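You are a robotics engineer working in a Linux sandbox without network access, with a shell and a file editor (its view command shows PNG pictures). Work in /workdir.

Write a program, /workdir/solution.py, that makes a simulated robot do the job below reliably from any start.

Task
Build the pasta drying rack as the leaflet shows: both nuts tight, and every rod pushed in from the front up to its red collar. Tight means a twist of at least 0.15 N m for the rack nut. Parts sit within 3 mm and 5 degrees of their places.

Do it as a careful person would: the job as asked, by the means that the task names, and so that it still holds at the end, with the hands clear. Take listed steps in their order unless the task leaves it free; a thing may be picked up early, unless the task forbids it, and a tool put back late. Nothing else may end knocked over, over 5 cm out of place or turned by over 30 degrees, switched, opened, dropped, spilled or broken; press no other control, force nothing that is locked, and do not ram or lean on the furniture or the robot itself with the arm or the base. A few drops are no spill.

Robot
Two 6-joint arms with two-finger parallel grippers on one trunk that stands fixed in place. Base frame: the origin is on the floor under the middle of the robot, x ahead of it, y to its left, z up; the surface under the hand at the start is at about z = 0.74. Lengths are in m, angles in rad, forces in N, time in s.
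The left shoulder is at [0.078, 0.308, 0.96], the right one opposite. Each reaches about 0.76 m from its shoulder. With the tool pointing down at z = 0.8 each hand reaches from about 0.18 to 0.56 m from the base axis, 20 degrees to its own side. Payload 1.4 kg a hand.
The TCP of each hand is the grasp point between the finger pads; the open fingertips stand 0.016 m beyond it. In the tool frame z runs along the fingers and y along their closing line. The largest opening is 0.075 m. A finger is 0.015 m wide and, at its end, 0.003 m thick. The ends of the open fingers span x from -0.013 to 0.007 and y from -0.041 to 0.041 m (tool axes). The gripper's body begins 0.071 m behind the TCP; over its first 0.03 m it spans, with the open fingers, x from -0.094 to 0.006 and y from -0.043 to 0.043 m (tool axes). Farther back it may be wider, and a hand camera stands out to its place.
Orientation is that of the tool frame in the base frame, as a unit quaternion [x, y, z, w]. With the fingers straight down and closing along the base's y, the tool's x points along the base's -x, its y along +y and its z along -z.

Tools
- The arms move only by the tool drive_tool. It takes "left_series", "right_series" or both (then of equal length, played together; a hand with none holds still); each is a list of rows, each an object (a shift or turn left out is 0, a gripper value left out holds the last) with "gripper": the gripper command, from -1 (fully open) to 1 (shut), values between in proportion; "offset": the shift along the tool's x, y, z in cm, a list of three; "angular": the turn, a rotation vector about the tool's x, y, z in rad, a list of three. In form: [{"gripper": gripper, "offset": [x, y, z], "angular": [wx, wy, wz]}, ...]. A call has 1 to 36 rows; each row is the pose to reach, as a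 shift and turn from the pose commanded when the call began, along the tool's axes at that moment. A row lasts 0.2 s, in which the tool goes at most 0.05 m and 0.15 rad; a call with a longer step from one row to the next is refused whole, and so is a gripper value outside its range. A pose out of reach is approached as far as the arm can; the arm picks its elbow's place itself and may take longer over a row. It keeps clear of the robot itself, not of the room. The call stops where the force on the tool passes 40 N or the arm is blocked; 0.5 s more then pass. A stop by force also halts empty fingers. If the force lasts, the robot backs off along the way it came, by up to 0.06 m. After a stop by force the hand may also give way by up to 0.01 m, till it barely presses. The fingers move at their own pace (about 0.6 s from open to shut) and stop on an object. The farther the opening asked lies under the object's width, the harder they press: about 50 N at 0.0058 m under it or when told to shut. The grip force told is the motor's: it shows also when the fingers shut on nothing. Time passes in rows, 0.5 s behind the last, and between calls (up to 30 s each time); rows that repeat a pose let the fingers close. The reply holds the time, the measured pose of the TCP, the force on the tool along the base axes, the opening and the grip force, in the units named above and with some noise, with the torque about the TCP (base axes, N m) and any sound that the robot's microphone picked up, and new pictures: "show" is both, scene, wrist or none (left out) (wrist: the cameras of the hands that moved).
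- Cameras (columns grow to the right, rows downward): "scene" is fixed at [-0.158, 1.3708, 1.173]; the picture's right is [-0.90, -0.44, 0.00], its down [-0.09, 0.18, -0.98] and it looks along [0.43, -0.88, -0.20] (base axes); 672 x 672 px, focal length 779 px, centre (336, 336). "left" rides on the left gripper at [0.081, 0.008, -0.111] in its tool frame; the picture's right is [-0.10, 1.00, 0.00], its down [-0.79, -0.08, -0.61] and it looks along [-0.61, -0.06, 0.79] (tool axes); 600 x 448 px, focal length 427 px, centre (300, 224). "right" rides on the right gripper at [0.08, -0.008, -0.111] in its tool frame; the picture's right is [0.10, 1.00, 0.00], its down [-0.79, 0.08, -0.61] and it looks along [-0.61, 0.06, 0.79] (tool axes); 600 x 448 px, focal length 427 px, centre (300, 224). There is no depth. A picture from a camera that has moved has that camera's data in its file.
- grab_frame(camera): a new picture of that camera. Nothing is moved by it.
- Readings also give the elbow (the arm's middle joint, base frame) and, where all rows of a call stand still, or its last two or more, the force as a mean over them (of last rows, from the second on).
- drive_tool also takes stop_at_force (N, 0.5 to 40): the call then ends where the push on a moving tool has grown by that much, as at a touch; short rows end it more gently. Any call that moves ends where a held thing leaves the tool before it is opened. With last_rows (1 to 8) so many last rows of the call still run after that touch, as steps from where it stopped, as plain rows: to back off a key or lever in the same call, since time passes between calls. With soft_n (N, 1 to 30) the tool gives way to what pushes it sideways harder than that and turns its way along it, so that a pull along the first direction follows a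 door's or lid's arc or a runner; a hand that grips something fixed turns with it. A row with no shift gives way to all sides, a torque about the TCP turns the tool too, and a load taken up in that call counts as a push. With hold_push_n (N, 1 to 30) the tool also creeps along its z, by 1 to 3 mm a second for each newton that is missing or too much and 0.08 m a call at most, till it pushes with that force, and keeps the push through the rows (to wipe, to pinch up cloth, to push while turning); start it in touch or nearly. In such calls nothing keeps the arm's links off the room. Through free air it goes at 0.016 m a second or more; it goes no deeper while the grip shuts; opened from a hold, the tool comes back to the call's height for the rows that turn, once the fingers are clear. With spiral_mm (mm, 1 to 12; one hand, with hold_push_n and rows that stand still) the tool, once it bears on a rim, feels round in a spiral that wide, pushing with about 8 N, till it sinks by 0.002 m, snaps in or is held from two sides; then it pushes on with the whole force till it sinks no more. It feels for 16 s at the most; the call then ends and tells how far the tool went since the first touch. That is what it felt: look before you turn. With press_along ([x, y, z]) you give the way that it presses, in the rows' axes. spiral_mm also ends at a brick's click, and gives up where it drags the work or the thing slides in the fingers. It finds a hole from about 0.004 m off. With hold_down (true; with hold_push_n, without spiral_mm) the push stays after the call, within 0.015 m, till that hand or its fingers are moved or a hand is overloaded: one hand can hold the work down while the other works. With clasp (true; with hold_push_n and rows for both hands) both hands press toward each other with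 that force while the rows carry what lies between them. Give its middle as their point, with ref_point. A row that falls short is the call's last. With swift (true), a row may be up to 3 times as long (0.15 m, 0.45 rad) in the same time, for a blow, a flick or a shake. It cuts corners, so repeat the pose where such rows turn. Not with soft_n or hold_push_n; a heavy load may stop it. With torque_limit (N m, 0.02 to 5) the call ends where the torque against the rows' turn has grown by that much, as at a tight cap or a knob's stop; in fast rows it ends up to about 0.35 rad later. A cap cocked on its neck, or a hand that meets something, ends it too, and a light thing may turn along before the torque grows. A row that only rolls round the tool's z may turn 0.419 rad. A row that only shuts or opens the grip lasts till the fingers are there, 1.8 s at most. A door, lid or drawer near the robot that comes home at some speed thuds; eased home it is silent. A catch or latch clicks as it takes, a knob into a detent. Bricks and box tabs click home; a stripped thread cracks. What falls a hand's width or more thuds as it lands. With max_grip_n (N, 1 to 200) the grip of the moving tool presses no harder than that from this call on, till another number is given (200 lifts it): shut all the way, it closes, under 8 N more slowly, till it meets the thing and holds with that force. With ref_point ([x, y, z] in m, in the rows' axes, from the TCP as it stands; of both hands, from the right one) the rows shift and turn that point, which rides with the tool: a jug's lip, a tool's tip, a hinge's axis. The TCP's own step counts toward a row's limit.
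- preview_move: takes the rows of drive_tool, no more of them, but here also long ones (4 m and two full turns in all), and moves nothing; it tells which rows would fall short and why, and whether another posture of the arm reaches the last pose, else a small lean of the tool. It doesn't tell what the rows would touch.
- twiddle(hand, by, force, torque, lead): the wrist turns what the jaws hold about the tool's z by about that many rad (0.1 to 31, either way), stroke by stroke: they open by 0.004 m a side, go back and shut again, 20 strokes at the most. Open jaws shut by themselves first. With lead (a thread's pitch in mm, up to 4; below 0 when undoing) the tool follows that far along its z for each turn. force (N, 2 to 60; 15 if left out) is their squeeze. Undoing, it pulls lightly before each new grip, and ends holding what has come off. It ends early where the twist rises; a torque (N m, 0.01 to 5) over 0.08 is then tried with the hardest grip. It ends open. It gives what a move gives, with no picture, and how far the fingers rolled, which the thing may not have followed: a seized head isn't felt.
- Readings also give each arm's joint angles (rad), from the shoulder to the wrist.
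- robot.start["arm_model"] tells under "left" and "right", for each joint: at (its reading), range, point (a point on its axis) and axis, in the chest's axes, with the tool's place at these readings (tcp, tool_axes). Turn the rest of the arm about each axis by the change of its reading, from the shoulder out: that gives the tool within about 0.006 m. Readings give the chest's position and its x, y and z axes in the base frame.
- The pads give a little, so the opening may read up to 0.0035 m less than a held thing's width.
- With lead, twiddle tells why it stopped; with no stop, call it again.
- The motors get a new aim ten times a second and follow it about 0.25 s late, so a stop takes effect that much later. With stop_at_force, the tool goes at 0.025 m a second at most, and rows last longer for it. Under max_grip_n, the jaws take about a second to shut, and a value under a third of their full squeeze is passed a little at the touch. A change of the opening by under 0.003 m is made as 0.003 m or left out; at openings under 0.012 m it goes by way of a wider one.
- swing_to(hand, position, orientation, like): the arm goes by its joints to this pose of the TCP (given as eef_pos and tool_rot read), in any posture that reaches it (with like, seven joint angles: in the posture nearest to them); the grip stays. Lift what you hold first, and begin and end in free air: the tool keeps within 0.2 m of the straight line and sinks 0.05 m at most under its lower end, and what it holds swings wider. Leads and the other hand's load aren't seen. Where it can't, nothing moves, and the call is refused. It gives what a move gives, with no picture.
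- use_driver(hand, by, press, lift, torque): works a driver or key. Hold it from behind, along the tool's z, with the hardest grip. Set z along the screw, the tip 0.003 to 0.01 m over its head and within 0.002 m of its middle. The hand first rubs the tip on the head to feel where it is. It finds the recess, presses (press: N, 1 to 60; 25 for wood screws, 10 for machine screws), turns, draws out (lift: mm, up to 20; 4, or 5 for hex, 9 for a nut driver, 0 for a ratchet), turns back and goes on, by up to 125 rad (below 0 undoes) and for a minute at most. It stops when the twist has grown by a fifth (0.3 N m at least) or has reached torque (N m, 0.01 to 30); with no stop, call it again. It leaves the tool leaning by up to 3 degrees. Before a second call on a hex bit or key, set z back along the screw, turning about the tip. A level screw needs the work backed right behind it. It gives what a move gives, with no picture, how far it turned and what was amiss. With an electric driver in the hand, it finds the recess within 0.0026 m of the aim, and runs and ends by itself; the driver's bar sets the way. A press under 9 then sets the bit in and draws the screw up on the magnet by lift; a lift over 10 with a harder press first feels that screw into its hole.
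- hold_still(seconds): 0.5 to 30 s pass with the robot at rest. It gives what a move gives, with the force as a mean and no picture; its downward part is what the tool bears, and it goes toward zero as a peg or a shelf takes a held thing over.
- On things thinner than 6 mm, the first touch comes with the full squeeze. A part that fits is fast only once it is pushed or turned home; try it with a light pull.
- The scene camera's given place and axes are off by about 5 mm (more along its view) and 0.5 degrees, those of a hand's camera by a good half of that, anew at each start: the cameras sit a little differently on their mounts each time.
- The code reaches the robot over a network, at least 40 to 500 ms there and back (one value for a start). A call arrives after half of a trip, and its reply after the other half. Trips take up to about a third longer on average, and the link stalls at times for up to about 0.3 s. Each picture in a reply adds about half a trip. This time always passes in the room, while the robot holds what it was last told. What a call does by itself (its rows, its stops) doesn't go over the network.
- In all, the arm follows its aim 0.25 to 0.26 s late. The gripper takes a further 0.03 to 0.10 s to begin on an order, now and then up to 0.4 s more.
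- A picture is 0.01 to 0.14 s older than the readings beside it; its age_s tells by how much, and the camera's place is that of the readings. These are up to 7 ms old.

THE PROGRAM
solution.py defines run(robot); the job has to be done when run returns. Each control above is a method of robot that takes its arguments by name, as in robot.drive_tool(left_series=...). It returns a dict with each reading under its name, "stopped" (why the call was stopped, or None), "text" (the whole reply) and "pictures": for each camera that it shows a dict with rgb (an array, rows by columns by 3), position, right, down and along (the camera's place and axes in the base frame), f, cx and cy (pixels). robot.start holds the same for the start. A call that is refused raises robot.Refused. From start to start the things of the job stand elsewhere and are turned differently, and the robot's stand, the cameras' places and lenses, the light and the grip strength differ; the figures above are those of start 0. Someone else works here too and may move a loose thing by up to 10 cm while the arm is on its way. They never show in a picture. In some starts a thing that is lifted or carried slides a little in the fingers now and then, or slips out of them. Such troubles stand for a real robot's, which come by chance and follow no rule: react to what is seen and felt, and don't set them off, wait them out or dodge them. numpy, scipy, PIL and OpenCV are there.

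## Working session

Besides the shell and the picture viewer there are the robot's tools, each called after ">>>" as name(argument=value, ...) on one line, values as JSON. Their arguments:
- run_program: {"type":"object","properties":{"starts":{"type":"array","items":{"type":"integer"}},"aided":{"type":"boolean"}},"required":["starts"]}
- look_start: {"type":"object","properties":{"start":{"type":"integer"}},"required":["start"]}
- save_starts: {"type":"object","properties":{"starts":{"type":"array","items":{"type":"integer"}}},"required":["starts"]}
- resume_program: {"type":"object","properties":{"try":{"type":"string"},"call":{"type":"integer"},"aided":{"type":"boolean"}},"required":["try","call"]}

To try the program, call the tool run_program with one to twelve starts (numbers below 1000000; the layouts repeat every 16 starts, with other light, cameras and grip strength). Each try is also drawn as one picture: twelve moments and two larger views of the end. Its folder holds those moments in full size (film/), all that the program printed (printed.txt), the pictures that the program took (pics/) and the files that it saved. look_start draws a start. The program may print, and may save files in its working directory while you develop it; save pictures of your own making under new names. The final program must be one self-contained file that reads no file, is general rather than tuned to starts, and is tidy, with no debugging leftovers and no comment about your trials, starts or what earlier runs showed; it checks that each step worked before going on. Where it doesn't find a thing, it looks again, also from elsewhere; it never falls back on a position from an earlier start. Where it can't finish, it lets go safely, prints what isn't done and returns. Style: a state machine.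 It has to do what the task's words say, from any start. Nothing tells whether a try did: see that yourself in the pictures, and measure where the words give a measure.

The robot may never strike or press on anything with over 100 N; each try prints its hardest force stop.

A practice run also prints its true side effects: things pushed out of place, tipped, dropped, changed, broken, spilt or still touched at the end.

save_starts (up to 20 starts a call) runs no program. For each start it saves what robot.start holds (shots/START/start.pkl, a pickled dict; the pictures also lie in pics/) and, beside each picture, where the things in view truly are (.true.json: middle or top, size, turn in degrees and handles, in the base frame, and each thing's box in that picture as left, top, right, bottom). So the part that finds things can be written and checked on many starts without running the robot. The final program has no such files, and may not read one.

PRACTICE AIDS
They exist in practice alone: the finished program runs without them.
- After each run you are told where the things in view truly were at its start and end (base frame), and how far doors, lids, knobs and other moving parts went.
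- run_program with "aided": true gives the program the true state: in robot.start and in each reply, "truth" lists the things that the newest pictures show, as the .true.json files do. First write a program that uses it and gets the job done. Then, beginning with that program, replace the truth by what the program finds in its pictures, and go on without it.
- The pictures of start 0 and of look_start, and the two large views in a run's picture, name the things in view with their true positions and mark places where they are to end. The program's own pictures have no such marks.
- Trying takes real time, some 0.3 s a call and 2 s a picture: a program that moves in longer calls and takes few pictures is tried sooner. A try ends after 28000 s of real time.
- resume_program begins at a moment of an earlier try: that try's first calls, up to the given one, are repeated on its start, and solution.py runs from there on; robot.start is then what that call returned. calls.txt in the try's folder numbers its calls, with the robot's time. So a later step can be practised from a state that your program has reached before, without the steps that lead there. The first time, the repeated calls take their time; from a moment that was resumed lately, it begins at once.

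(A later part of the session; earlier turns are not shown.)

```bash
cd /workdir; cat src/10_base.py src/30_arm.py
```

```text
"""Builds the pasta drying rack: two posts, the beam, two nuts, nine rods.

The arms' readings are off by degrees, so the program keeps one Kalman filter over the errors of the
arms and cameras and the poses of all parts. Every picture updates it by fitting the parts' outlines.
Motions are planned in the filter's frame, in which the table top is level. A state machine (class
Job) takes the leaflet's steps in order and checks each one before it goes on.
"""
import contextlib
import itertools
from collections import namedtuple

import cv2
import numpy as np
from scipy.spatial import ConvexHull
from scipy.spatial.transform import Rotation

SIDES = ("left", "right")
EX, EY, EZ = np.eye(3)
DEG = np.pi / 180

# Sizes of the parts (m).
TABLE = 0.74
BASE_SIZE = np.array([0.43, 0.11, 0.028])
BEAM_SIZE = np.array([0.41, 0.03, 0.024])
REST_SIZE = np.array([0.26, 0.056, 0.026])
HALF_SPAN, SOCKET = 0.186, 0.0193
POST_SIDE, POST_LENGTH = 0.026, 0.19
TENON_SIDE, TENON_LENGTH = 0.0185, 0.018
STUD_RADIUS, STUD_LENGTH = 0.003, 0.036
STUD_FREE = STUD_LENGTH - BEAM_SIZE[2]
NUT_RADIUS, NUT_HEIGHT, THREAD, PITCH = 0.0137, 0.02, 0.0062, 0.001
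ROD_RADIUS, ROD_HALF, ROD_LEVEL = 0.005, 0.12, TABLE + 0.019
COLLAR_RADIUS, COLLAR_BACK, COLLAR_FRONT = 0.008, -0.021, -0.015
ROD_STROKE = ROD_HALF + BEAM_SIZE[1] / 2
HOLES = 0.038 * np.arange(-4, 5)
HOLE_WIDTH, BORE_WIDTH, CHAMFER = 0.0106, 0.007, 0.0018
MAX_OPENING = 0.075
MASS = {"post": 0.1, "beam": 0.18, "nut": 0.01, "rod": 0.015}


class Setback(Exception):
    """A step did not work."""


# ---------------------------------------------------------------- geometry

def turn(vector):
    return cv2.Rodrigues(np.array(vector, float).reshape(3, 1))[0]


def rotvec(matrix):
    return Rotation.from_matrix(matrix).as_rotvec()


def pose(position=(0, 0, 0), rotation=None):
    result = np.eye(4)
    result[:3, 3] = position
    if rotation is not None:
        result[:3, :3] = rotation
    return result


def nudge(six):
    return pose(six[:3], turn(six[3:]))


def inverse(frame):
    return pose(-frame[:3, :3].T @ frame[:3, 3], frame[:3, :3].T)


def apply(frame, points):
    return np.asarray(points) @ frame[:3, :3].T + frame[:3, 3]


def shifted(frame, shift):
    return pose(frame[:3, 3] + shift, frame[:3, :3])


def turned(frame, vector, pivot):
    rotation = turn(vector)
    return pose(pivot - rotation @ pivot, rotation) @ frame


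def difference(goal, frame):
    """Shift and rotation vector, in world axes, that take frame to goal."""
    return np.r_[goal[:3, 3] - frame[:3, 3], rotvec(goal[:3, :3] @ frame[:3, :3].T)]


def cross(a, b):
    a, b = np.asarray(a), np.asarray(b)
    return a[..., [1, 2, 0]] * b[..., [2, 0, 1]] - a[..., [2, 0, 1]] * b[..., [1, 2, 0]]


def adjoint(frame):
    """Maps a small motion in the frame's own axes to a twist about the world's origin."""
    result = np.zeros((6, 6))
    result[:3, :3] = result[3:, 3:] = frame[:3, :3]
    result[:3, 3:] = cross(frame[:3, 3], frame[:3, :3].T).T
    return result


def norm(vector):
    return float(np.linalg.norm(vector))


def unit(vector):
    return np.asarray(vector) / (np.linalg.norm(vector, axis=-1, keepdims=True) + 1e-12)


def heading(vector):
    return float(np.arctan2(vector[1], vector[0]))


def wrap(angle, period=2 * np.pi):
    return (angle + period / 2) % period - period / 2


def cheapest(options):
    """The option whose first entry, its cost, is least; None if there is none."""
    return min(options, key=lambda option: option[0], default=None)


def ranked(options):
    return sorted(options, key=lambda option: option[0])


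def ramp(value, zero, one):
    return np.clip((value - zero) / (one - zero), 0, 1)


def flat(x, y, z, yaw):
    return pose((x, y, z), turn(yaw * EZ))


def hand_axes(yaw, pitch, roll=0.0):
    """Fingers down and closing along y, then leant forward by pitch and swung round by yaw."""
    return turn(yaw * EZ) @ turn(-pitch * EY) @ np.diag([-1.0, 1, -1]) @ turn(roll * EZ)


def corners(low, high):
    return np.array(list(itertools.product(*zip(low, high))), float)


def prism(start, end, radius):
    axis = unit(np.subtract(end, start))
    side = unit(cross(axis, np.eye(3)[np.argmin(np.abs(axis))]))
    angles = np.arange(8)[:, None] * np.pi / 4
    ring = radius * (np.cos(angles) * side + np.sin(angles) * cross(axis, side))
    return np.vstack([ring + start, ring + end])


# ---------------------------------------------------------------- arms

class Hull:
    def __init__(self, points):
        hull = ConvexHull(points)
        self.points = np.array(points, float)[hull.vertices]
        self.planes = np.unique(hull.equations.round(5), axis=0)
        self.centre = self.points.mean(0)
        pairs = {tuple(sorted(pair)) for face in hull.simplices for pair in itertools.combinations(face, 2)}
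        skin = np.vstack([np.linspace(points[a], points[b], int(norm(points[a] - points[b]) / 0.025) + 2)
                          for a, b in pairs])
        self.skin = skin[np.unique((skin / 0.02).round(), axis=0, return_index=True)[1]]
        self.radius = np.linalg.norm(self.points - self.centre, axis=1).max()

    def distance(self, points):
        near = points[((points - self.centre) ** 2).sum(1) < (self.radius + 0.04) ** 2]
        return (near @ self.planes[:, :3].T + self.planes[:, 3]).max(1).min() if len(near) else 0.04


def finger_hulls(sign):
    def section(z, front, thick):
        return corners((front, 0, z), (0.007, sign * thick, z))
    return [Hull(np.vstack([section(0.016, -0.013, 0.003), section(-0.012, -0.03, 0.009)])),
            Hull(np.vstack([section(-0.012, -0.03, 0.009), section(-0.055, -0.094, 0.027)])),
            Hull(corners((-0.094, -sign * 0.045, -0.072), (0.007, sign * 0.026, -0.058)))]


class Arm:
    """Kinematics, error model and motion of one arm.

    The errors are: shift (3) and tilt (2) of the mount, joint offsets (6), sag of joints 2 to 5 (4),
    play of joint 1 (1), slop that changes as the joints move (6), and the camera's seat (6)."""
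    ERROR_MEAN = np.r_[0.005, 0, 0, 0, -0.018, np.zeros(6), 0.0006, 0.0006, 0.006, 0.01, 0.0025, np.zeros(12)]
    ERROR_SPREAD = np.r_[0.01, 0.005, 0.005, 0.008, 0.012, 0.015, 0.02, 0.02, 0.04, 0.04, 0.03,
                         0.0004, 0.0004, 0.002, 0.004, 0.0007,
                         0.001, 0.0008, 0.0008, 0.0015, 0.0015, 0.0015, 0.002, 0.002, 0.004, [0.005] * 3]
    SLOP = slice(16, 22)
    FRICTION = np.array([0.005, 0.009, 0.009, 0.007, 0.0055, 0.0065])
    BACKLASH = np.array([0, 0.006, 0, 0.002, 0.0013, 0])
    STIFFNESS = np.array([80, 80, 80, 10, 10, 10])
    FINGERS = {sign: finger_hulls(sign) for sign in (-1, 1)}

    def __init__(self, robot, side, errors):
        self.robot, self.side, self.errors, self.partner = robot, side, errors, None
        self.sign = 1 if side == "left" else -1
        start = robot.start
        model = start["arm_model"][side]
        chest = pose(start["chest position"], np.array(start["chest axes"]).T)
        self.live = [i for i, axis in enumerate(model["axis"]) if any(axis)]
        self.rest, self.limits = np.array(model["at"])[self.live], np.array(model["range"])[self.live]
        self.points = apply(chest, model["point"])[self.live]
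        self.axes = unit(np.array(model["axis"])[self.live] @ chest[:3, :3].T)
        self.tool_rest = chest @ pose(model["tcp"], Rotation.from_matrix(np.array(model["tool_axes"]).T).as_matrix())
        self.seat = inverse(self.tool_rest) @ camera_pose(start["pictures"][side])
        self.wrist = self.points[4] + self.axes[4] * ((self.points[5] - self.points[4]) @ self.axes[4])
        point, out = self.points, unit(self.points[4] - self.tool_rest[:3, 3]) @ self.axes[4]
        forearm = point[3] - point[2]
        outward = cross(self.axes[2], unit(forearm))
        knuckle = point[2] + 0.06 * forearm + 0.058 * outward * np.sign(outward @ (point[2] - point[1]))
        self.link_hulls = [(1, Hull(prism(point[1] - 0.03 * unit(point[2] - point[1]), point[2], 0.044))),
                           (2, Hull(np.vstack([prism(knuckle, point[3], 0.037), prism(point[2], knuckle, 0.042)]))),
                           (3, Hull(prism(point[3], point[4], 0.04))),
                           (3, Hull(prism(point[4], point[4] + 0.055 * np.sign(out) * self.axes[4], 0.036)))]
        self.hand_hulls = [Hull(corners((-0.094, -0.045, -0.101), (0.007, 0.045, -0.071))),
                           Hull(prism((-0.044, 0, -0.1), (-0.044, 0, -0.205), 0.036))]
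        self.camera_hull = Hull(np.vstack([apply(self.seat, corners((-0.016, -0.016, -0.03), (0.016, 0.016, 0))),
                                           prism((-0.02, 0, -0.115), (-0.02, 0, -0.13), 0.008)]))
        self.joints = self.command = self.rest.copy()
        self.play, self.load, self.travel = 0.0, 0.0, np.zeros(6)
        self.grip = self.retreat = None
        self.read(start)

    def chain(self, joints):
        """Motions of the links from the rest posture, with the joints' points and axes."""
        links, frame = np.empty((6, 4, 4)), np.eye(4)
        for i in range(6):
            frame = links[i] = frame @ turned(np.eye(4), self.axes[i] * (joints[i] - self.rest[i]), self.points[i])
        rotations = links[:, :3, :3]
        return (links, np.einsum("nij,nj->ni", rotations, self.points) + links[:, :3, 3],
                np.einsum("nij,nj->ni", rotations, self.axes))

    def nominal(self, joints):
        links, points, axes = self.chain(joints)
        return links[5] @ self.tool_rest, points, axes

    def weight_torques(self, joints):
        tool, points, axes = self.nominal(joints)
        places = np.array([points[1], (points[1] + points[2]) / 2, (points[2] + points[3]) / 2, points[4], points[5],
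                           apply(tool, (-0.04, 0, -0.085)), tool[:3, 3]])
        weights = 9.81 * np.array([0, 1.3, 1.0, 0.45, 0.4, 0.7, self.load])
        beyond = np.cumsum(weights[::-1])[::-1][:6, None]
        moments = np.cumsum((places * weights[:, None])[::-1], 0)[::-1][:6] - beyond * points
        return (cross(moments, -EZ) * axes).sum(1)

    def true_chain(self, joints, play=None):
        errors = self.errors
        torques = self.weight_torques(joints)
        angles = joints + errors[5:11] + errors[self.SLOP] + self.BACKLASH * np.tanh(torques / 0.03)
        angles[1:5] += errors[11:15] * torques[1:5]
        angles[0] -= errors[15] * (self.play if play is None else play)
        mount = shifted(turned(np.eye(4), np.r_[errors[3:5], 0], self.points[0]), errors[:3])
        links, points, axes = self.chain(angles)
        return mount @ links, apply(mount, points), axes @ mount[:3, :3].T

    def true(self, joints, play=None):
        links, points, axes = self.true_chain(joints, play)
        return links[5] @ self.tool_rest, points, axes

    def tool(self):
        return self.true(self.joints)[0]

    def camera_seat(self):
        return self.seat @ nudge(self.errors[22:])

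    def sensitivity(self, joints, play):
        """The tool's twist for a change in each error."""
        _, points, axes = self.true(joints, play)
        screws = np.hstack([cross(points, axes), axes]).T
        return np.hstack([adjoint(pose(self.points[0]))[:, :5], screws,
                          (screws * self.weight_torques(joints))[:, 1:5], -play * screws[:, :1], screws,
                          np.zeros((6, 6))])

    def jacobian(self, joints, point=None):
        tool, points, axes = self.true(joints)
        return np.hstack([cross(axes, (tool[:3, 3] if point is None else point) - points), axes]).T

    def give(self, joints, force, point=None, twist=0.0):
        """How far the commands have to lead the joints for the tool to exert a force, and a twist about the vertical."""
        return self.jacobian(joints, point).T @ np.r_[force, twist * EZ] / self.STIFFNESS

    def guess(self, goal):
        """The posture of the faultless arm for a tool pose, in closed form; None if it is far out of reach."""
        def angle(axis, old, new):
            return np.arctan2(axis @ cross(old, new), old @ new - (axis @ old) * (axis @ new))

        points, axes, normal = self.points, self.axes, self.axes[1]
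        motion = goal @ inverse(self.tool_rest)
        swing = angle(axes[0], self.wrist - points[0], apply(motion, self.wrist) - points[0])
        motion = turned(motion, -swing * axes[0], points[0])
        roller = motion[:3, :3] @ axes[5]
        pitch = angle(normal, cross(normal, axes[5]), cross(normal, roller))
        pitched = turn(pitch * normal)
        span = apply(motion, self.wrist) - pitched @ (self.wrist - points[3]) - points[1]
        upper, lower, span = (way - normal * (way @ normal) for way in (points[2] - points[1], points[3] - points[2], span))
        cosine = (span @ span - upper @ upper - lower @ lower) / (2 * norm(upper) * norm(lower))
        if abs(cosine) > 1.03:
            return None
        bent = angle(normal, upper, lower)
        elbow = np.sign(bent) * np.arccos(np.clip(cosine, -0.99, 0.99)) - bent
        shoulder = angle(normal, upper + turn(elbow * normal) @ lower, span)
        yaw = angle(axes[4], axes[5], pitched.T @ roller)
        roll = angle(axes[5], axes[4], (pitched @ turn(yaw * axes[4])).T @ motion[:3, :3] @ axes[4])
        changes = np.array([swing, shoulder, elbow, pitch - shoulder - elbow, yaw, roll])
        changes[1:4] *= np.sign(axes[1:4] @ normal)
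        middle = self.limits.mean(1)
        joints = middle + wrap(self.rest + changes - middle)
        return joints if (np.abs(joints - middle) < self.limits[:, 1] - middle + 0.08).all() else None

    def solve(self, goal, seed=None, model=None, margin=0.04):
        """Joint readings at which the tool is at goal, or None."""
        model = model or (lambda joints: self.true(joints, 0))
        seed = self.guess(goal) if seed is None else seed
        if seed is None:
            return None
        joints, scale = np.array(seed, float), np.array([1, 1, 1, 0.25, 0.25, 0.25])
        last = np.inf
        for count in range(30):
            tool, points, axes = model(joints)
            miss = difference(goal, tool) * scale
            if norm(miss) < 3e-5:
                return joints
            if count > 7 and norm(miss) > 0.9 * last:
                break
            last = norm(miss)
            slopes = np.hstack([cross(axes, tool[:3, 3] - points), axes]) * scale
            step = np.linalg.solve(slopes @ slopes.T + (1e-6 + 0.02 * last ** 2) * np.eye(6), slopes @ miss)
            joints = np.clip(joints + step / max(1, np.abs(step).max() / 0.5),
                             self.limits[:, 0] + margin, self.limits[:, 1] - margin)
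        return None

    def line(self, goals, seed=None, step=0.02):
        """Joints along straight pieces through the goals, from seed on; None if one is out of reach."""
        path = [self.joints if seed is None else seed]
        frame = self.true(path[0], 0)[0]
        for goal in goals:
            change = difference(goal, frame)
            count = max(1, int(np.ceil(max(norm(change[:3]) / step, norm(change[3:]) / (5 * step)))))
            for share in np.arange(1, count + 1) / count:
                joints = self.solve(pose(frame[:3, 3] + share * change[:3], turn(share * change[3:]) @ frame[:3, :3]),
                                    path[-1], margin=0.015)
                if joints is None or np.abs(joints - path[-1]).max() > 0.5:
                    return None
                path.append(joints)
            frame = goal
        return path[1:]

    def hand(self, tool, opening):
        """(frame, hull) of the fingers and the hand."""
        return ([(tool @ pose(sign * opening / 2 * EY), hull) for sign in (-1, 1) for hull in self.FINGERS[sign]]
                + [(tool, hull) for hull in self.hand_hulls])

    def hulls(self, joints=None, opening=None):
        """(frame, hull) of the fingers, the hand, the links and, last, the camera."""
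        links = self.true_chain(self.joints if joints is None else joints)[0]
        tool = links[5] @ self.tool_rest
        return (self.hand(tool, self.opening if opening is None else opening)
                + [(links[i], hull) for i, hull in self.link_hulls] + [(tool, self.camera_hull)])

    def hand_gap(self, other_tool, opening):
        """The distance to the other hand at a pose in this tool's axes, with both open that far."""
        own, other = (arm.hand(tool, opening) + [(tool, arm.camera_hull)]
                      for arm, tool in ((self, np.eye(4)), (self.partner, other_tool)))
        cloud = np.vstack([apply(frame, hull.skin) for frame, hull in other])
        return min(hull.distance(apply(inverse(frame), cloud)) for frame, hull in own)

    def read(self, reply):
        joints = np.array(reply[self.side + "_joint angles"])[self.live]
        tool, points, axes = self.nominal(joints)
        joints += np.linalg.pinv(cross(axes, tool[:3, 3] - points).T) @ (reply[self.side + "_eef_pos"] - tool[:3, 3])
        self.note(joints)
        self.opening = reply[self.side + "_grip_width"]
        self.force = np.array(reply[self.side + "_ft_force"])
        self.torque = np.array(reply[self.side + "_ft_torque"])

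    def note(self, joints):
        self.play = float(np.clip(self.play + (joints[0] - self.joints[0]) / 0.003, -1, 1))
        self.travel += np.maximum(np.abs(joints - self.joints) - 0.0005, 0)
        self.joints = joints

    def drive(self, path, opening=None, pace=1.0, push=0.0, **options):
        """Follows a joint path at an eased pace, leading each joint by its friction and exerting a push."""
        path = np.vstack([self.joints, path])
        tools = [self.nominal(joints)[0] for joints in path]
        rows = [max(norm(change[:3]) / 0.03, norm(change[3:]) / 0.1, np.abs(b - a).max() / 0.11) + 1e-9
                for change, a, b in zip(map(difference, tools[1:], tools), path[1:], path)]
        marks = np.r_[0, np.cumsum(rows)] / pace
        count = int(np.ceil(marks[-1] + (1.2 if marks[-1] > 0.5 else 0)))
        speeds = np.minimum(1, np.minimum(np.arange(1, count + 1), np.arange(count, 0, -1)) * 0.45)
        times = np.cumsum(speeds) / speeds.sum() * marks[-1]
        aims = np.stack([np.interp(times, marks, column) for column in path.T], 1)
        weight = 9.81 * self.load * EZ + push
        ahead, commands = np.clip(self.command - self.joints - self.give(self.joints, weight), -self.FRICTION, self.FRICTION), []
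        for before, aim in zip(np.vstack([self.joints, aims]), aims):
            share = np.clip(np.abs(aim - before) / 0.002, 0, 1)
            ahead = (1 - share) * ahead + share * np.sign(aim - before) * self.FRICTION
            commands.append(aim + ahead + self.give(aim, weight))
        for aim in aims[:-1]:
            self.note(aim)
        return self.send(commands + commands[-1:], opening, **options)

    def send(self, commands, opening=None, **options):
        """Sends joint commands as rows of drive_tool."""
        steps = []
        for old, new in zip([self.command] + commands, commands):
            change = difference(self.nominal(new)[0], self.nominal(old)[0])
            steps += list(np.linspace(old, new, int(max(norm(change[:3]) / 0.045, norm(change[3:]) / 0.135)) + 2)[1:])
        for first in range(0, len(steps), 36):
            origin = inverse(self.nominal(self.command)[0])
            rows = []
            for joints in steps[first:first + 36]:
                step = origin @ self.nominal(joints)[0]
                rows.append({"offset": (100 * step[:3, 3]).tolist(), "angular": rotvec(step[:3, :3]).tolist()})
                if opening is not None:
                    rows[-1]["gripper"] = float(np.clip(1 - 2 * opening / MAX_OPENING, -1, 1))
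            reply = self.robot.drive_tool(**{self.side + "_series": rows}, **options)
            self.command = np.array(joints)
            self.read(reply)
            self.partner.read(reply)
            if reply["stopped"]:
                self.command = self.joints.copy()
                break
        return reply

    def lean(self, joints, force, point=None, rows=3, twist=0.0):
        """Aims at a posture while exerting a force at a point."""
        way = np.clip((joints - self.joints) / 0.004, -1, 1)
        command = (joints + 0.7 * way * self.FRICTION + self.give(joints, force, point, twist)
                   + self.give(joints, 9.81 * self.load * EZ))
        rows = max(rows, int(np.abs(command - self.command).max() / 0.06) + 1)
        return self.send(list(np.linspace(self.command, command, rows + 1)[1:]))

    def set_fingers(self, opening, force=200):
        self.send([self.command] * 3, opening, max_grip_n=force)
        return self.opening

    def settle(self, goal, point=None, close=0.0008, square=0.012, tries=6):
        """Creeps up on a goal against the joints' friction; point is where the miss is measured."""
        point = goal[:3, 3] if point is None else point
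        lever = apply(inverse(goal), point)
        sag = self.give(self.joints, 9.81 * self.load * EZ)
        for count in range(tries + 1):
            tool = self.tool()
            miss = np.r_[point - apply(tool, lever), difference(goal, tool)[3:]]
            if (norm(miss[:3]) < close and norm(miss[3:]) < square) or count == tries:
                return norm(miss[:3])
            step = np.linalg.lstsq(self.jacobian(self.joints, point), miss, rcond=0.01)[0]
            way, ahead = np.sign(step), self.command - self.joints - sag
            ahead = np.where(ahead * way > 0.5 * self.FRICTION, ahead, 0.6 * way * self.FRICTION)
            self.send([np.where(np.abs(step) > 0.0005, self.joints + step + ahead + sag, self.command)] * 2)
```

```bash
cd /workdir; cat src/20_vision.py src/40_world.py
```

```text
# ---------------------------------------------------------------- pictures and outlines

def likeness(colours, kind):
    """How well white-balanced colours fit a material, from 0 to 1."""
    red, green, blue = (colours[..., i] + 3 for i in range(3))
    warm, yellow = np.log(red / green), np.log(green / blue)
    if kind == "wood":
        return ramp(yellow, 0.15, 0.3) * ramp(warm, 0.05, 0.12) * ramp(warm - yellow, 0.15, 0.0)
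    if kind == "brown":
        return (ramp(warm, 0.05, 0.18) * ramp(warm - yellow, -0.12, 0.0) * ramp(red, 190, 150)
                * ramp(warm - yellow, 0.8, 0.6))
    if kind == "red":
        return ramp(warm, 0.5, 0.75) * ramp(warm - yellow, 0.35, 0.55)
    if kind == "green":
        return ramp(warm, -0.15, -0.35) * ramp(yellow, -0.05, 0.05)
    if kind == "greenish":
        return ramp(warm, 0.06, -0.15) * ramp(green, 150, 110)
    return ramp(np.abs(warm), 0.2, 0.1) * ramp(np.abs(yellow), 0.25, 0.15) * ramp(green, 115, 85)


def camera_pose(data):
    axes = Rotation.from_matrix(np.array([data["right"], data["down"], data["along"]]).T)
    return pose(data["position"], axes.as_matrix())


class Picture:
    def __init__(self, camera, data, cast=1.0):
        self.camera = camera
        self.focal = data["f"]
        self.centre = np.array([data["cx"], data["cy"]]) - 0.5
        self.told = self.frame = camera_pose(data)
        self.posture = None
        self.image = (np.asarray(data["rgb"]) / cast).astype(np.float32)
        self.depth = np.zeros(self.image.shape[:2], np.float32)

    def colour_cast(self):
        """The tint of the white table top."""
        grid = np.mgrid[0.22:0.6:0.004, -0.5:0.5:0.004, TABLE:TABLE + 1].T[0]
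        colours = self.sample(self.project(apply(inverse(self.frame), grid)), self.image).reshape(-1, 3)
        top = colours.max(1)
        grey = colours[(colours.min(1) > 0.75 * top) & (top > 90) & (top < 252)]
        if len(grey) < 100:
            return 1.0
        grey = grey[grey[:, 2] >= np.percentile(grey[:, 2], 60)]
        return np.median(grey / grey.mean(1, keepdims=True), 0)

    def project(self, points):
        """Pixels of points that are given in the camera's axes."""
        return self.centre + self.focal * points[..., :2] / np.maximum(points[..., 2:], 1e-3)

    def sample(self, pixels, layer):
        return cv2.remap(layer, pixels.astype(np.float32), None, cv2.INTER_LINEAR)

    def is_free(self, pixels, depths):
        """Whether what lies at these pixels and depths is in the picture and not behind the robot."""
        column, row = (np.clip(pixels[..., i].round().astype(int), 0, self.depth.shape[1 - i] - 1) for i in range(2))
        return (self.depth[row, column] > depths) & (depths > 0.03)

    def mask_out(self, hulls):
        """Notes for each pixel how near the robot comes in it."""
        self.depth[:] = 0
        self.depth[2:-2, 2:-2] = 10
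        for points in hulls:
            points = apply(inverse(self.frame), points)
            front, back = points[points[:, 2] > 0.02], points[points[:, 2] <= 0.02]
            if len(front):
                share = (front[:, None, 2:] - 0.02) / (front[:, None, 2:] - back[:, 2:])
                cut = (front[:, None] + share * (back - front[:, None])).reshape(-1, 3)
                outline = cv2.convexHull(self.project(np.vstack([front, cut])).round().astype(np.int32))
                covered = cv2.fillConvexPoly(np.zeros(self.depth.shape, np.uint8), outline, 1) > 0
                self.depth[covered] = np.minimum(self.depth[covered], points[:, 2].min())
        self.depth = cv2.erode(self.depth, np.ones((7, 7), np.uint8))

    def find_edges(self, pixels, depths, normals, shape, reaches):
        """Offsets and scores of the best edges of a material along each normal, within its reach."""
        reach = np.ceil(reaches.max())
        along = np.arange(-reach - 4, reach + 4.01, 0.5)
        line = pixels[:, None] + along[:, None] * normals[:, None]
        tangents = normals[:, None, ::-1] * [1, -1]
        colours = sum(self.sample(line + k * tangents, self.image) for k in (-1.5, 0, 1.5)) / 3
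        colours = cv2.GaussianBlur(colours, (5, 1), 1.0)
        slope = np.linalg.norm(colours[:, 9:-7] - colours[:, 7:-9], axis=2)
        alike = likeness(colours, shape.kind)
        score = ramp(slope / (colours[:, 8:-8].mean(2) + 20), 0.02, 0.2) ** 0.5
        score *= (alike[:, 1:-15] + alike[:, 3:-13]) / 2
        if shape.outer:
            score *= 1 - 0.45 * (alike[:, 15:-1] + alike[:, 13:-3])
        else:
            score *= colours[:, 4:-12].mean(2) > colours[:, 12:-4].mean(2)
        peak = np.zeros(slope.shape, bool)
        peak[:, 1:-1] = (slope[:, 1:-1] >= slope[:, :-2]) & (slope[:, 1:-1] > slope[:, 2:])
        peak &= slope >= 0.6 * cv2.dilate(slope, np.ones((1, 11), np.uint8))
        peak &= self.is_free(line[:, 8:-8], depths[:, None]) & (np.abs(along[8:-8]) <= reaches[:, None] + 1)
        fine = np.zeros_like(slope)
        bend = np.minimum(slope[:, :-2] - 2 * slope[:, 1:-1] + slope[:, 2:], -1e-6)
        fine[:, 1:-1] = 0.25 * (slope[:, :-2] - slope[:, 2:]) / bend
        best = np.argsort(-score * peak, 1)[:, :4]
        return (np.take_along_axis(along[8:-8] + fine * peak, best, 1),
                np.take_along_axis(score * peak, best, 1))


class Shape:
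    """A piece of a part. outline(eye) gives edge points, their directions and outward directions."""
    outer = True
    half = None

    def __init__(self, kind, frame):
        self.kind, self.frame = kind, frame

    def hides(self, eye, points):
        rays = points - eye + 1e-12
        near, far = (-self.half - eye) / rays, (self.half - eye) / rays
        enter, leave = np.minimum(near, far).max(1), np.maximum(near, far).min(1)
        return (enter < leave) & (leave > 0) & (enter < 1 - 0.002 / np.linalg.norm(rays, axis=1))

    def distance(self, points):
        excess = np.abs(points) - self.half
        return np.linalg.norm(np.maximum(excess, 0), axis=1) + np.minimum(excess.max(1), 0)

    def cloud(self):
        ticks = [np.linspace(-h, h, int(2 * h / 0.012) + 2) for h in self.half]
        points = np.array(list(itertools.product(*ticks)))
        return points[(np.abs(np.abs(points) - self.half) < 1e-9).sum(1) >= 2]


class Box(Shape):
    """The sides of a glossy box mirror the table, so only the edges of its top count."""

    def __init__(self, kind, size, centre=(0, 0, 0), bevel=0.0015, spacing=0.007, glossy=False):
        super().__init__(kind, pose(centre))
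        self.half, self.bevel, self.spacing, self.glossy = np.array(size) / 2, bevel, spacing, glossy

    def outline(self, eye):
        pieces = []
        for k, a, b in itertools.product(range(3), (-1, 1), (-1, 1)):
            i, j = (k + 1) % 3, (k + 2) % 3
            along, out = np.eye(3)[k], a * np.eye(3)[i] + b * np.eye(3)[j]
            middle = out * (self.half - self.bevel)
            facing = (out * eye - self.half)[[i, j]] / norm(eye - middle)
            if facing.min() > 0 or facing.max() < 0.12 or (self.glossy and out[2] <= 0):
                continue
            normal = unit(cross(along, middle - eye))
            normal *= np.sign(normal @ out)
            count = max(4, int(2 * self.half[k] / self.spacing))
            steps = np.linspace(-1, 1, count)[:, None] * (self.half[k] - 0.003)
            pieces.append((middle + self.bevel * normal + steps * along,
                           np.tile(along, (count, 1)), np.tile(normal, (count, 1))))
        return pieces


class Cylinder(Shape):
    def __init__(self, kind, radius, low, high, axes=None, bevel=0.0):
        super().__init__(kind, pose(rotation=axes) @ pose((0, 0, (low + high) / 2)))
        self.radius, self.bevel = radius, bevel
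        self.half = np.array([0.9 * radius, 0.9 * radius, (high - low) / 2])

    def outline(self, eye):
        toward, half = heading(eye), self.half[2]
        wide = np.arccos(min(1, self.radius / (np.hypot(*eye[:2]) + 1e-9)))
        count = max(3, int(half / 0.0035))
        heights = np.linspace(-1, 1, count)[:, None] * (half - min(0.003, half / 2))
        pieces = []
        for angle in (toward - wide, toward + wide):
            out = np.tile([np.cos(angle), np.sin(angle), 0], (count, 1))
            pieces.append((out * self.radius + heights * EZ, np.tile(EZ, (count, 1)), out))
        for end in (-1, 1):
            facing = end * eye[2] > half
            angles = toward + (np.linspace(wide + 0.4, 2 * np.pi - wide - 0.4, 9) if facing
                               else np.linspace(-wide, wide, 7) * 0.7)
            out = np.stack([np.cos(angles), np.sin(angles), 0 * angles], 1)
            pieces.append((out * (self.radius - self.bevel) + end * half * EZ, cross(EZ, out), out + end * EZ))
        return pieces


class Opening(Shape):
    """The rims of a row of holes, square or round, along x in a face whose normal is the frame's z."""
    outer = False

    def __init__(self, kind, width, frame, places, square=False):
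        super().__init__(kind, frame)
        angles = np.repeat(np.arange(4), 5) * np.pi / 2 if square else np.arange(8) * np.pi / 4
        self.out = np.stack([np.cos(angles), np.sin(angles), 0 * angles], 1)
        self.rim = self.out * width / 2
        if square:
            self.rim += np.tile(np.linspace(-0.32, 0.32, 5), 4)[:, None] * width * cross(EZ, self.out)
        self.middles, self.width = np.outer(places, EX), width
        self.steepest = 0.3 if square else 0.62

    def outline(self, eye):
        return [(middle + self.rim, cross(EZ, self.out), -self.out) for middle in self.middles
                if unit(eye - middle)[2] > self.steepest and norm(eye - middle) < 45 * self.width]


class Fingers(Shape):
    """The outline of the fully open fingers, in the tool's axes, as the hand's own camera sees it."""
    EDGES = np.array([((-0.0657, 0.0429, -0.035), (-0.0302, 0.0404, 0.003)),
                      ((0.0006, 0.0441, 0.0169), (0.0002, 0.0481, -0.0036)),
                      ((0.0002, 0.0481, -0.0036), (0.0011, 0.0608, -0.0364))])

    def outline(self, eye):
        return [(np.linspace(*edge * [1, sign, 1], 16)[2:-2], np.tile((edge[1] - edge[0]) * [1, sign, 1], (12, 1)),
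                 np.tile(out * sign * EY, (12, 1))) for sign in (-1, 1) for edge, out in zip(self.EDGES, (-1, 1, 1))]


def shapes_of(kind):
    """Base, beam, rest and rod have their origin in the middle and their length along x; a post has it
    at its shoulder and a nut at its foot, with z up."""
    lengthwise = turn(np.pi / 2 * EY)
    if kind == "base":
        return [Box("brown", BASE_SIZE, bevel=0.001, glossy=True),
                Opening("brown", SOCKET, pose(BASE_SIZE[2] / 2 * EZ), (-HALF_SPAN, HALF_SPAN), square=True)]
    if kind == "beam":
        shapes = [Box("wood", BEAM_SIZE)]
        for quarter in range(4):
            places, width, depth = (HOLES, HOLE_WIDTH, BEAM_SIZE[1]) if quarter % 2 else (
                (-HALF_SPAN, HALF_SPAN), BORE_WIDTH, BEAM_SIZE[2])
            face = pose(rotation=turn(quarter * np.pi / 2 * EX)) @ pose((depth / 2 - CHAMFER) * EZ)
            shapes.append(Opening("wood", width, face, places))
        return shapes
    if kind == "fingers":
        return [Fingers("dark", np.eye(4))]
    if kind == "rest":
        return [Box("dark", REST_SIZE)]
    if kind == "post":
        return [Box("wood", (POST_SIDE, POST_SIDE, POST_LENGTH), (0, 0, POST_LENGTH / 2), 0.002, 0.005),
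                Box("wood", (TENON_SIDE, TENON_SIDE, TENON_LENGTH), (0, 0, -TENON_LENGTH / 2), 0.0015, 0.003),
                Cylinder(None, STUD_RADIUS, POST_LENGTH, POST_LENGTH + STUD_LENGTH)]
    if kind == "nut":
        return [Cylinder("greenish", NUT_RADIUS, 0.0053, 0.017), Cylinder("greenish", 0.0097, 0, 0.004),
                Cylinder(None, 0.008, 0.017, NUT_HEIGHT)]
    return [Cylinder("wood", ROD_RADIUS, -ROD_HALF, ROD_HALF, lengthwise, 0.001),
            Cylinder("red", COLLAR_RADIUS, COLLAR_BACK, COLLAR_FRONT, lengthwise)]


ROBOT_STAND = [Box(None, (0.26, 0.9, 0.08), (0.035, 0, 0.82)), Box(None, (0.09, 0.09, 0.8), (-0.05, 0, 1.25))]
STAND_CLOUD = np.vstack([apply(solid.frame, solid.cloud()) for solid in ROBOT_STAND])
# ---------------------------------------------------------------- the filter

class Part:
    """frame is relative to parent: None (the world), an arm's tool or another part."""

    def __init__(self, kind, block):
        self.kind, self.block, self.shapes = kind, block, shapes_of(kind)
        self.solids = [shape for shape in self.shapes if shape.half is not None]
        self.cloud = np.vstack([np.zeros(3)] + [apply(shape.frame, shape.cloud()) for shape in self.solids])
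        self.parent = self.frame = self.last_place = None
        self.expected = self.matched = 0
        self.placed = False

    def share(self):
        """How much of the outline that the last picture should have shown was found."""
        return self.matched / (self.expected + 4)


class World:
    """One Kalman filter over the errors of arms and cameras and the poses of the parts."""
    COUNTS = {"base": 1, "beam": 1, "rest": 1, "post": 2, "nut": 2, "rod": len(HOLES), "fingers": 1}

    def __init__(self, robot):
        self.robot = robot
        size = len(Arm.ERROR_MEAN)
        self.blocks = {"left": slice(0, size), "right": slice(size, 2 * size), "scene": slice(2 * size, 2 * size + 6)}
        kinds = [kind for kind, count in self.COUNTS.items() for _ in range(count)]
        self.parts = [Part(kind, slice(2 * size + 6 * i, 2 * size + 6 * i + 6)) for i, kind in enumerate(kinds, 1)]
        self.state = np.r_[Arm.ERROR_MEAN, Arm.ERROR_MEAN, np.zeros(6 + 6 * len(kinds))]
        self.cover = np.diag(np.r_[Arm.ERROR_SPREAD, Arm.ERROR_SPREAD, 0.006, 0.006, 0.012, [0.01] * 3,
                                   np.full(6 * len(kinds), 0.01)] ** 2)
        self.arms = {side: Arm(robot, side, self.state[self.blocks[side]]) for side in SIDES}
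        for side, other in (SIDES, SIDES[::-1]):
            self.arms[side].partner = self.arms[other]
        self.first_belief = self.state.copy(), self.cover.copy()
        self.casts = {camera: Picture(camera, data).colour_cast() for camera, data in robot.start["pictures"].items()}

    def all(self, kind):
        return [part for part in self.parts if part.kind == kind]

    def known(self):
        return [part for part in self.parts if part.frame is not None]

    def where(self, thing):
        if thing is None:
            return np.eye(4)
        if isinstance(thing, Arm):
            return thing.tool()
        return self.where(thing.parent) @ thing.frame @ nudge(self.state[thing.block])

    def sensitivity(self, thing):
        """The thing's twist for a change in each entry of the state."""
        if isinstance(thing, Part):
            result = self.sensitivity(thing.parent)
            result[:, thing.block] = adjoint(self.where(thing))
            return result
        result = np.zeros((6, len(self.state)))
        if thing is not None:
            result[:, self.blocks[thing.side]] = thing.sensitivity(thing.joints, thing.play)
        return result

    def doubt(self, thing, other, point):
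        """Standard deviations (world axes) of the place and turn of thing, at a point, against other."""
        slopes = adjoint(pose(-np.asarray(point))) @ (self.sensitivity(thing) - self.sensitivity(other))
        return np.sqrt(np.diag(slopes @ self.cover @ slopes.T))

    def put(self, part, frame, spread, parent=None):
        """Starts a part afresh at a world pose, with standard deviations along and about the world's axes."""
        part.parent, part.frame = parent, inverse(self.where(parent)) @ frame
        self.cover[part.block] = self.cover[:, part.block] = 0
        self.loosen(part, np.maximum(spread, 2e-5))

    def loosen(self, part, spread, about=None):
        """Adds to a part's doubt, along and about the axes of a frame; left out, the world's axes at the part."""
        frame = self.where(part)
        axes = adjoint(inverse(frame) @ (pose(frame[:3, 3]) if about is None else about)) * spread
        self.cover[part.block, part.block] += axes @ axes.T

    def relabel(self, part, symmetry):
        """Describes the part by another of its symmetric poses."""
        axes = np.kron(np.eye(2), symmetry[:3, :3].T)
        part.frame = part.frame @ symmetry
        self.cover[part.block] = axes @ self.cover[part.block]
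        self.cover[:, part.block] = self.cover[:, part.block] @ axes.T

    def forget(self, part):
        for child in self.known():
            if child.parent is part:
                self.forget(child)
        part.last_place = self.where(part)[:3, 3]
        part.parent, part.frame, part.placed = None, None, False

    def age(self):
        """Slop is forgotten as the joints move."""
        for side, arm in self.arms.items():
            index = np.arange(len(self.state))[self.blocks[side]][Arm.SLOP]
            keep = np.exp(-arm.travel / 0.15)
            self.state[index] *= keep
            self.cover[index] *= keep[:, None]
            self.cover[:, index] *= keep
            self.cover[index, index] += (1 - keep ** 2) * Arm.ERROR_SPREAD[Arm.SLOP] ** 2
            arm.travel[:] = 0

    def locate(self, picture):
        """Sets the picture's camera pose from the state and returns its sensitivity."""
        arm, block = self.arms.get(picture.camera), self.blocks[picture.camera]
        result = np.zeros((6, len(self.state)))
        if arm:
            picture.frame = arm.true(*picture.posture)[0] @ arm.camera_seat()
            result[:, block] = arm.sensitivity(*picture.posture)
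        else:
            picture.frame = picture.told @ nudge(self.state[block])
        result[:, block.stop - 6:block.stop] = adjoint(picture.frame)
        return result

    def grab(self, camera):
        picture = Picture(camera, self.robot.grab_frame(camera=camera)["pictures"][camera], self.casts[camera])
        arm = self.arms.get(camera)
        if arm:
            joints = arm.solve(picture.told @ inverse(arm.seat), arm.joints, arm.nominal, margin=-0.1)
            arm.note(arm.joints if joints is None else joints)
            picture.posture = arm.joints, arm.play
        self.age()
        self.locate(picture)
        self.mask(picture)
        return picture

    def probe(self, camera, part, spread, about):
        """Where a new picture puts a part that may have given way for now. The filter stays as it is."""
        picture = self.grab(camera)
        state, cover, frames = self.state.copy(), self.cover.copy(), [other.frame for other in self.parts]
        self.loosen(part, spread, about)
        self.update(picture)
        result = self.where(part)
        self.state[:], self.cover = state, cover
        for other, frame in zip(self.parts, frames):
            other.frame = frame
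        return result

    def mask(self, picture):
        hulls = [apply(solid.frame, corners(-solid.half, solid.half)) for solid in ROBOT_STAND]
        for side, arm in self.arms.items():
            pieces = arm.hulls()
            hulls += [apply(frame, hull.points) for frame, hull in (pieces[:7] if side == picture.camera else pieces)]
        picture.mask_out(hulls)

    def look(self, camera):
        picture = self.grab(camera)
        self.update(picture)
        return picture

    def edge_points(self, picture, part, frames):
        """For each of the part's shapes: pixels, depths, normals and twist slopes of its visible outline."""
        eye, to_camera = picture.frame[:3, 3], inverse(picture.frame)
        for shape in part.shapes:
            frame = frames[part] @ shape.frame
            pieces = shape.outline(apply(inverse(frame), eye)) if shape.kind else []
            if not pieces:
                continue
            points, along, out = (np.vstack(column) for column in zip(*pieces))
            points, along, out = apply(frame, points), along @ frame[:3, :3].T, out @ frame[:3, :3].T
            seen = apply(to_camera, points)
            keep = picture.is_free(picture.project(seen), seen[:, 2])
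            for other, other_frame in frames.items():
                for solid in other.solids if keep.any() and self.may_hide(other_frame, other, eye, points) else ():
                    if solid is not shape and (shape.outer or other is not part):
                        local = inverse(other_frame @ solid.frame)
                        keep &= ~solid.hides(apply(local, eye), apply(local, points))
            if keep.any():
                points, seen = points[keep], seen[keep]
                plane = cross(points - eye, along[keep])
                plane *= np.sign((plane * out[keep]).sum(1))[:, None]
                size = np.linalg.norm((plane @ picture.frame[:3, :2]), axis=1, keepdims=True) + 1e-12
                slope = plane / size * picture.focal / seen[:, 2:]
                yield (picture.project(seen), seen[:, 2], plane @ picture.frame[:3, :2] / size, shape,
                       np.hstack([slope, cross(points, slope)]))

    @staticmethod
    def may_hide(frame, part, eye, points):
        rays = unit(points - eye)
        way = frame[:3, 3] - eye
        return (way @ way - (rays @ way) ** 2).min() < (part.cloud ** 2).sum(1).max() * 1.1

    def fit(self, pictures, parts, cover, live, prior=None, widest=60, worth=1.0):
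        """Moves the state so that the outlines fit the pictures, narrowing the search as it firms up.

        The cameras of live pictures move with the state. Returns the new covariance."""
        prior, weight = self.state.copy() if prior is None else prior, np.linalg.inv(cover)
        narrowing, system, finished = 1.0, weight, False
        while not finished:
            cameras = [self.locate(picture) if live else 0 for picture in pictures]
            frames = {part: self.where(part) for part in self.known()}
            found = []
            for part, (picture, camera) in itertools.product(parts, zip(pictures, cameras)):
                edges = list(self.edge_points(picture, part, frames))
                if not edges:
                    continue
                relative = self.sensitivity(part) - camera
                slopes = np.vstack([edge[4] for edge in edges])
                blur = np.sqrt(((slopes @ (relative @ cover @ relative.T)) * slopes).sum(1))
                reach = np.maximum(3, narrowing * np.clip(3 * blur, 4, widest))
                pieces = np.split(reach, np.cumsum([len(edge[0]) for edge in edges])[:-1])
                offsets, scores = (np.vstack(column) for column in zip(*(
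                    picture.find_edges(*edge[:4], piece) for edge, piece in zip(edges, pieces))))
                found.append((part, reach, relative, slopes, offsets, scores))
            finished = all(entry[1].max() <= 3 for entry in found)
            step = np.zeros(len(prior))
            for share in np.geomspace(0.6, 0.22, 5):
                system, pull = weight.copy(), weight @ (prior - self.state)
                for part in parts:
                    part.expected = part.matched = 0
                for part, reach, relative, slopes, offsets, scores in found:
                    width, rows = np.maximum(0.8, share * reach), np.arange(len(slopes))
                    misses = offsets - (slopes @ (relative @ step))[:, None]
                    trust = scores / (1 + (misses / width[:, None]) ** 2) ** 2
                    best = trust.argmax(1)
                    part.expected += len(rows)
                    part.matched += int(((scores > 0.2) & (np.abs(misses) < 1.5)).any(1).sum())
                    weighted = slopes.T * trust[rows, best] / np.maximum(1, width) ** 2 / (1 + len(rows) / 60)
                    system += relative.T @ (weighted @ slopes) @ relative
                    pull += relative.T @ (weighted @ offsets[rows, best])
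                step = np.linalg.solve(system, pull)
            self.state += step
            narrowing *= 0.6
        cover = np.linalg.inv(weight + worth * (system - weight))
        return (cover + cover.T) / 2

    def update(self, picture):
        """Takes in a new picture. If it fits badly, a much less certain arm is tried as well."""
        parts, prior, results = self.known(), self.state.copy(), []
        for slack in (0, 0.012):
            self.state[:], cover = prior, self.cover.copy()
            if picture.camera in self.arms:
                index = np.arange(len(prior))[self.blocks[picture.camera]][Arm.SLOP]
                cover[index, index] += slack ** 2
            cover = self.fit([picture], parts, cover, True)
            counts = np.array([(part.matched, part.expected) for part in parts]).reshape(-1, 2)
            results.append((counts[:, 0].sum() * (0.9 if slack else 1), self.state.copy(), cover, counts))
            if counts[:, 0].sum() >= 0.75 * counts[:, 1].sum() or picture.camera not in self.arms:
                break
        _, self.state[:], self.cover, counts = max(results, key=lambda result: result[0])
        for part, count in zip(parts, counts):
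            part.matched, part.expected = count
        self.absorb()
        self.locate(picture)

    def fit_seat(self, arm, pictures):
        """Corrects the seat of a hand's camera by where the open fingers show in its pictures."""
        fingers, picture = self.all("fingers")[0], self.grab(arm.side)
        picture.image = np.max([picture.image] + [other.image for other in pictures], 0)
        picture.mask_out([])
        self.put(fingers, arm.tool(), [0.0004] * 3 + [0.003] * 3, arm)
        self.cover = self.fit([picture], [fingers], self.cover, True, widest=25)
        dbg('seat', arm.side, mm(arm.errors[22:]), fingers.matched, fingers.expected)
        self.state[fingers.block] = 0
        self.forget(fingers)
        self.first_belief = self.state.copy(), self.cover.copy()

    def calibrate(self, pictures, widest):
        """Fits the arms, the cameras and the parts on the table to all pictures at once, from the first belief on."""
        prior, self.cover = self.first_belief[0], self.first_belief[1].copy()
        for part in self.known():
            self.put(part, self.where(part), [0.03, 0.03, 0.0002, 0.001, 0.001, 0.1])
        self.cover = self.fit(pictures, self.known(), self.cover, True, prior, widest, 0.1)
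        self.absorb()
        for picture in pictures:
            self.locate(picture)

    def recover(self, picture, part):
        """Seeks a part that fits badly farther off, and moves it there if it then fits well."""
        frame, cover, counts = part.frame, self.cover.copy(), (part.matched, part.expected)
        before, held = part.share(), isinstance(part.parent, Arm)
        for size in (0.003, 0.008):
            spread = size * np.array([1, 1, 1, 15, 15, 15] if held else [1, 1, 0, 0, 0, 10])
            self.put(part, self.where(part), spread, part.parent)
            self.cover = self.fit([picture], [part], self.cover, False)
            self.absorb()
            if part.share() > max(0.5, before + 0.2) and part.matched > counts[0]:
                dbg('recovered', part.kind, mm((inverse(frame) @ part.frame)[:3, 3]), dg(rotvec((inverse(frame) @ part.frame)[:3, :3])), before, part.share())
                self.loosen(part, np.minimum(spread, [0.001] * 3 + [0.01] * 3))
                return
            part.frame, self.cover, (part.matched, part.expected) = frame, cover.copy(), counts

    def absorb(self):
        for part in self.known():
            part.frame = part.frame @ nudge(self.state[part.block])
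            self.state[part.block] = 0

    def trial(self, part, frame, spread, pictures):
        """Puts a part at a guessed pose and fits it alone. Returns the share of its outline that is found."""
        self.put(part, frame, spread)
        self.fit(pictures, [part], self.cover, False)
        self.absorb()
        return part.share()
```

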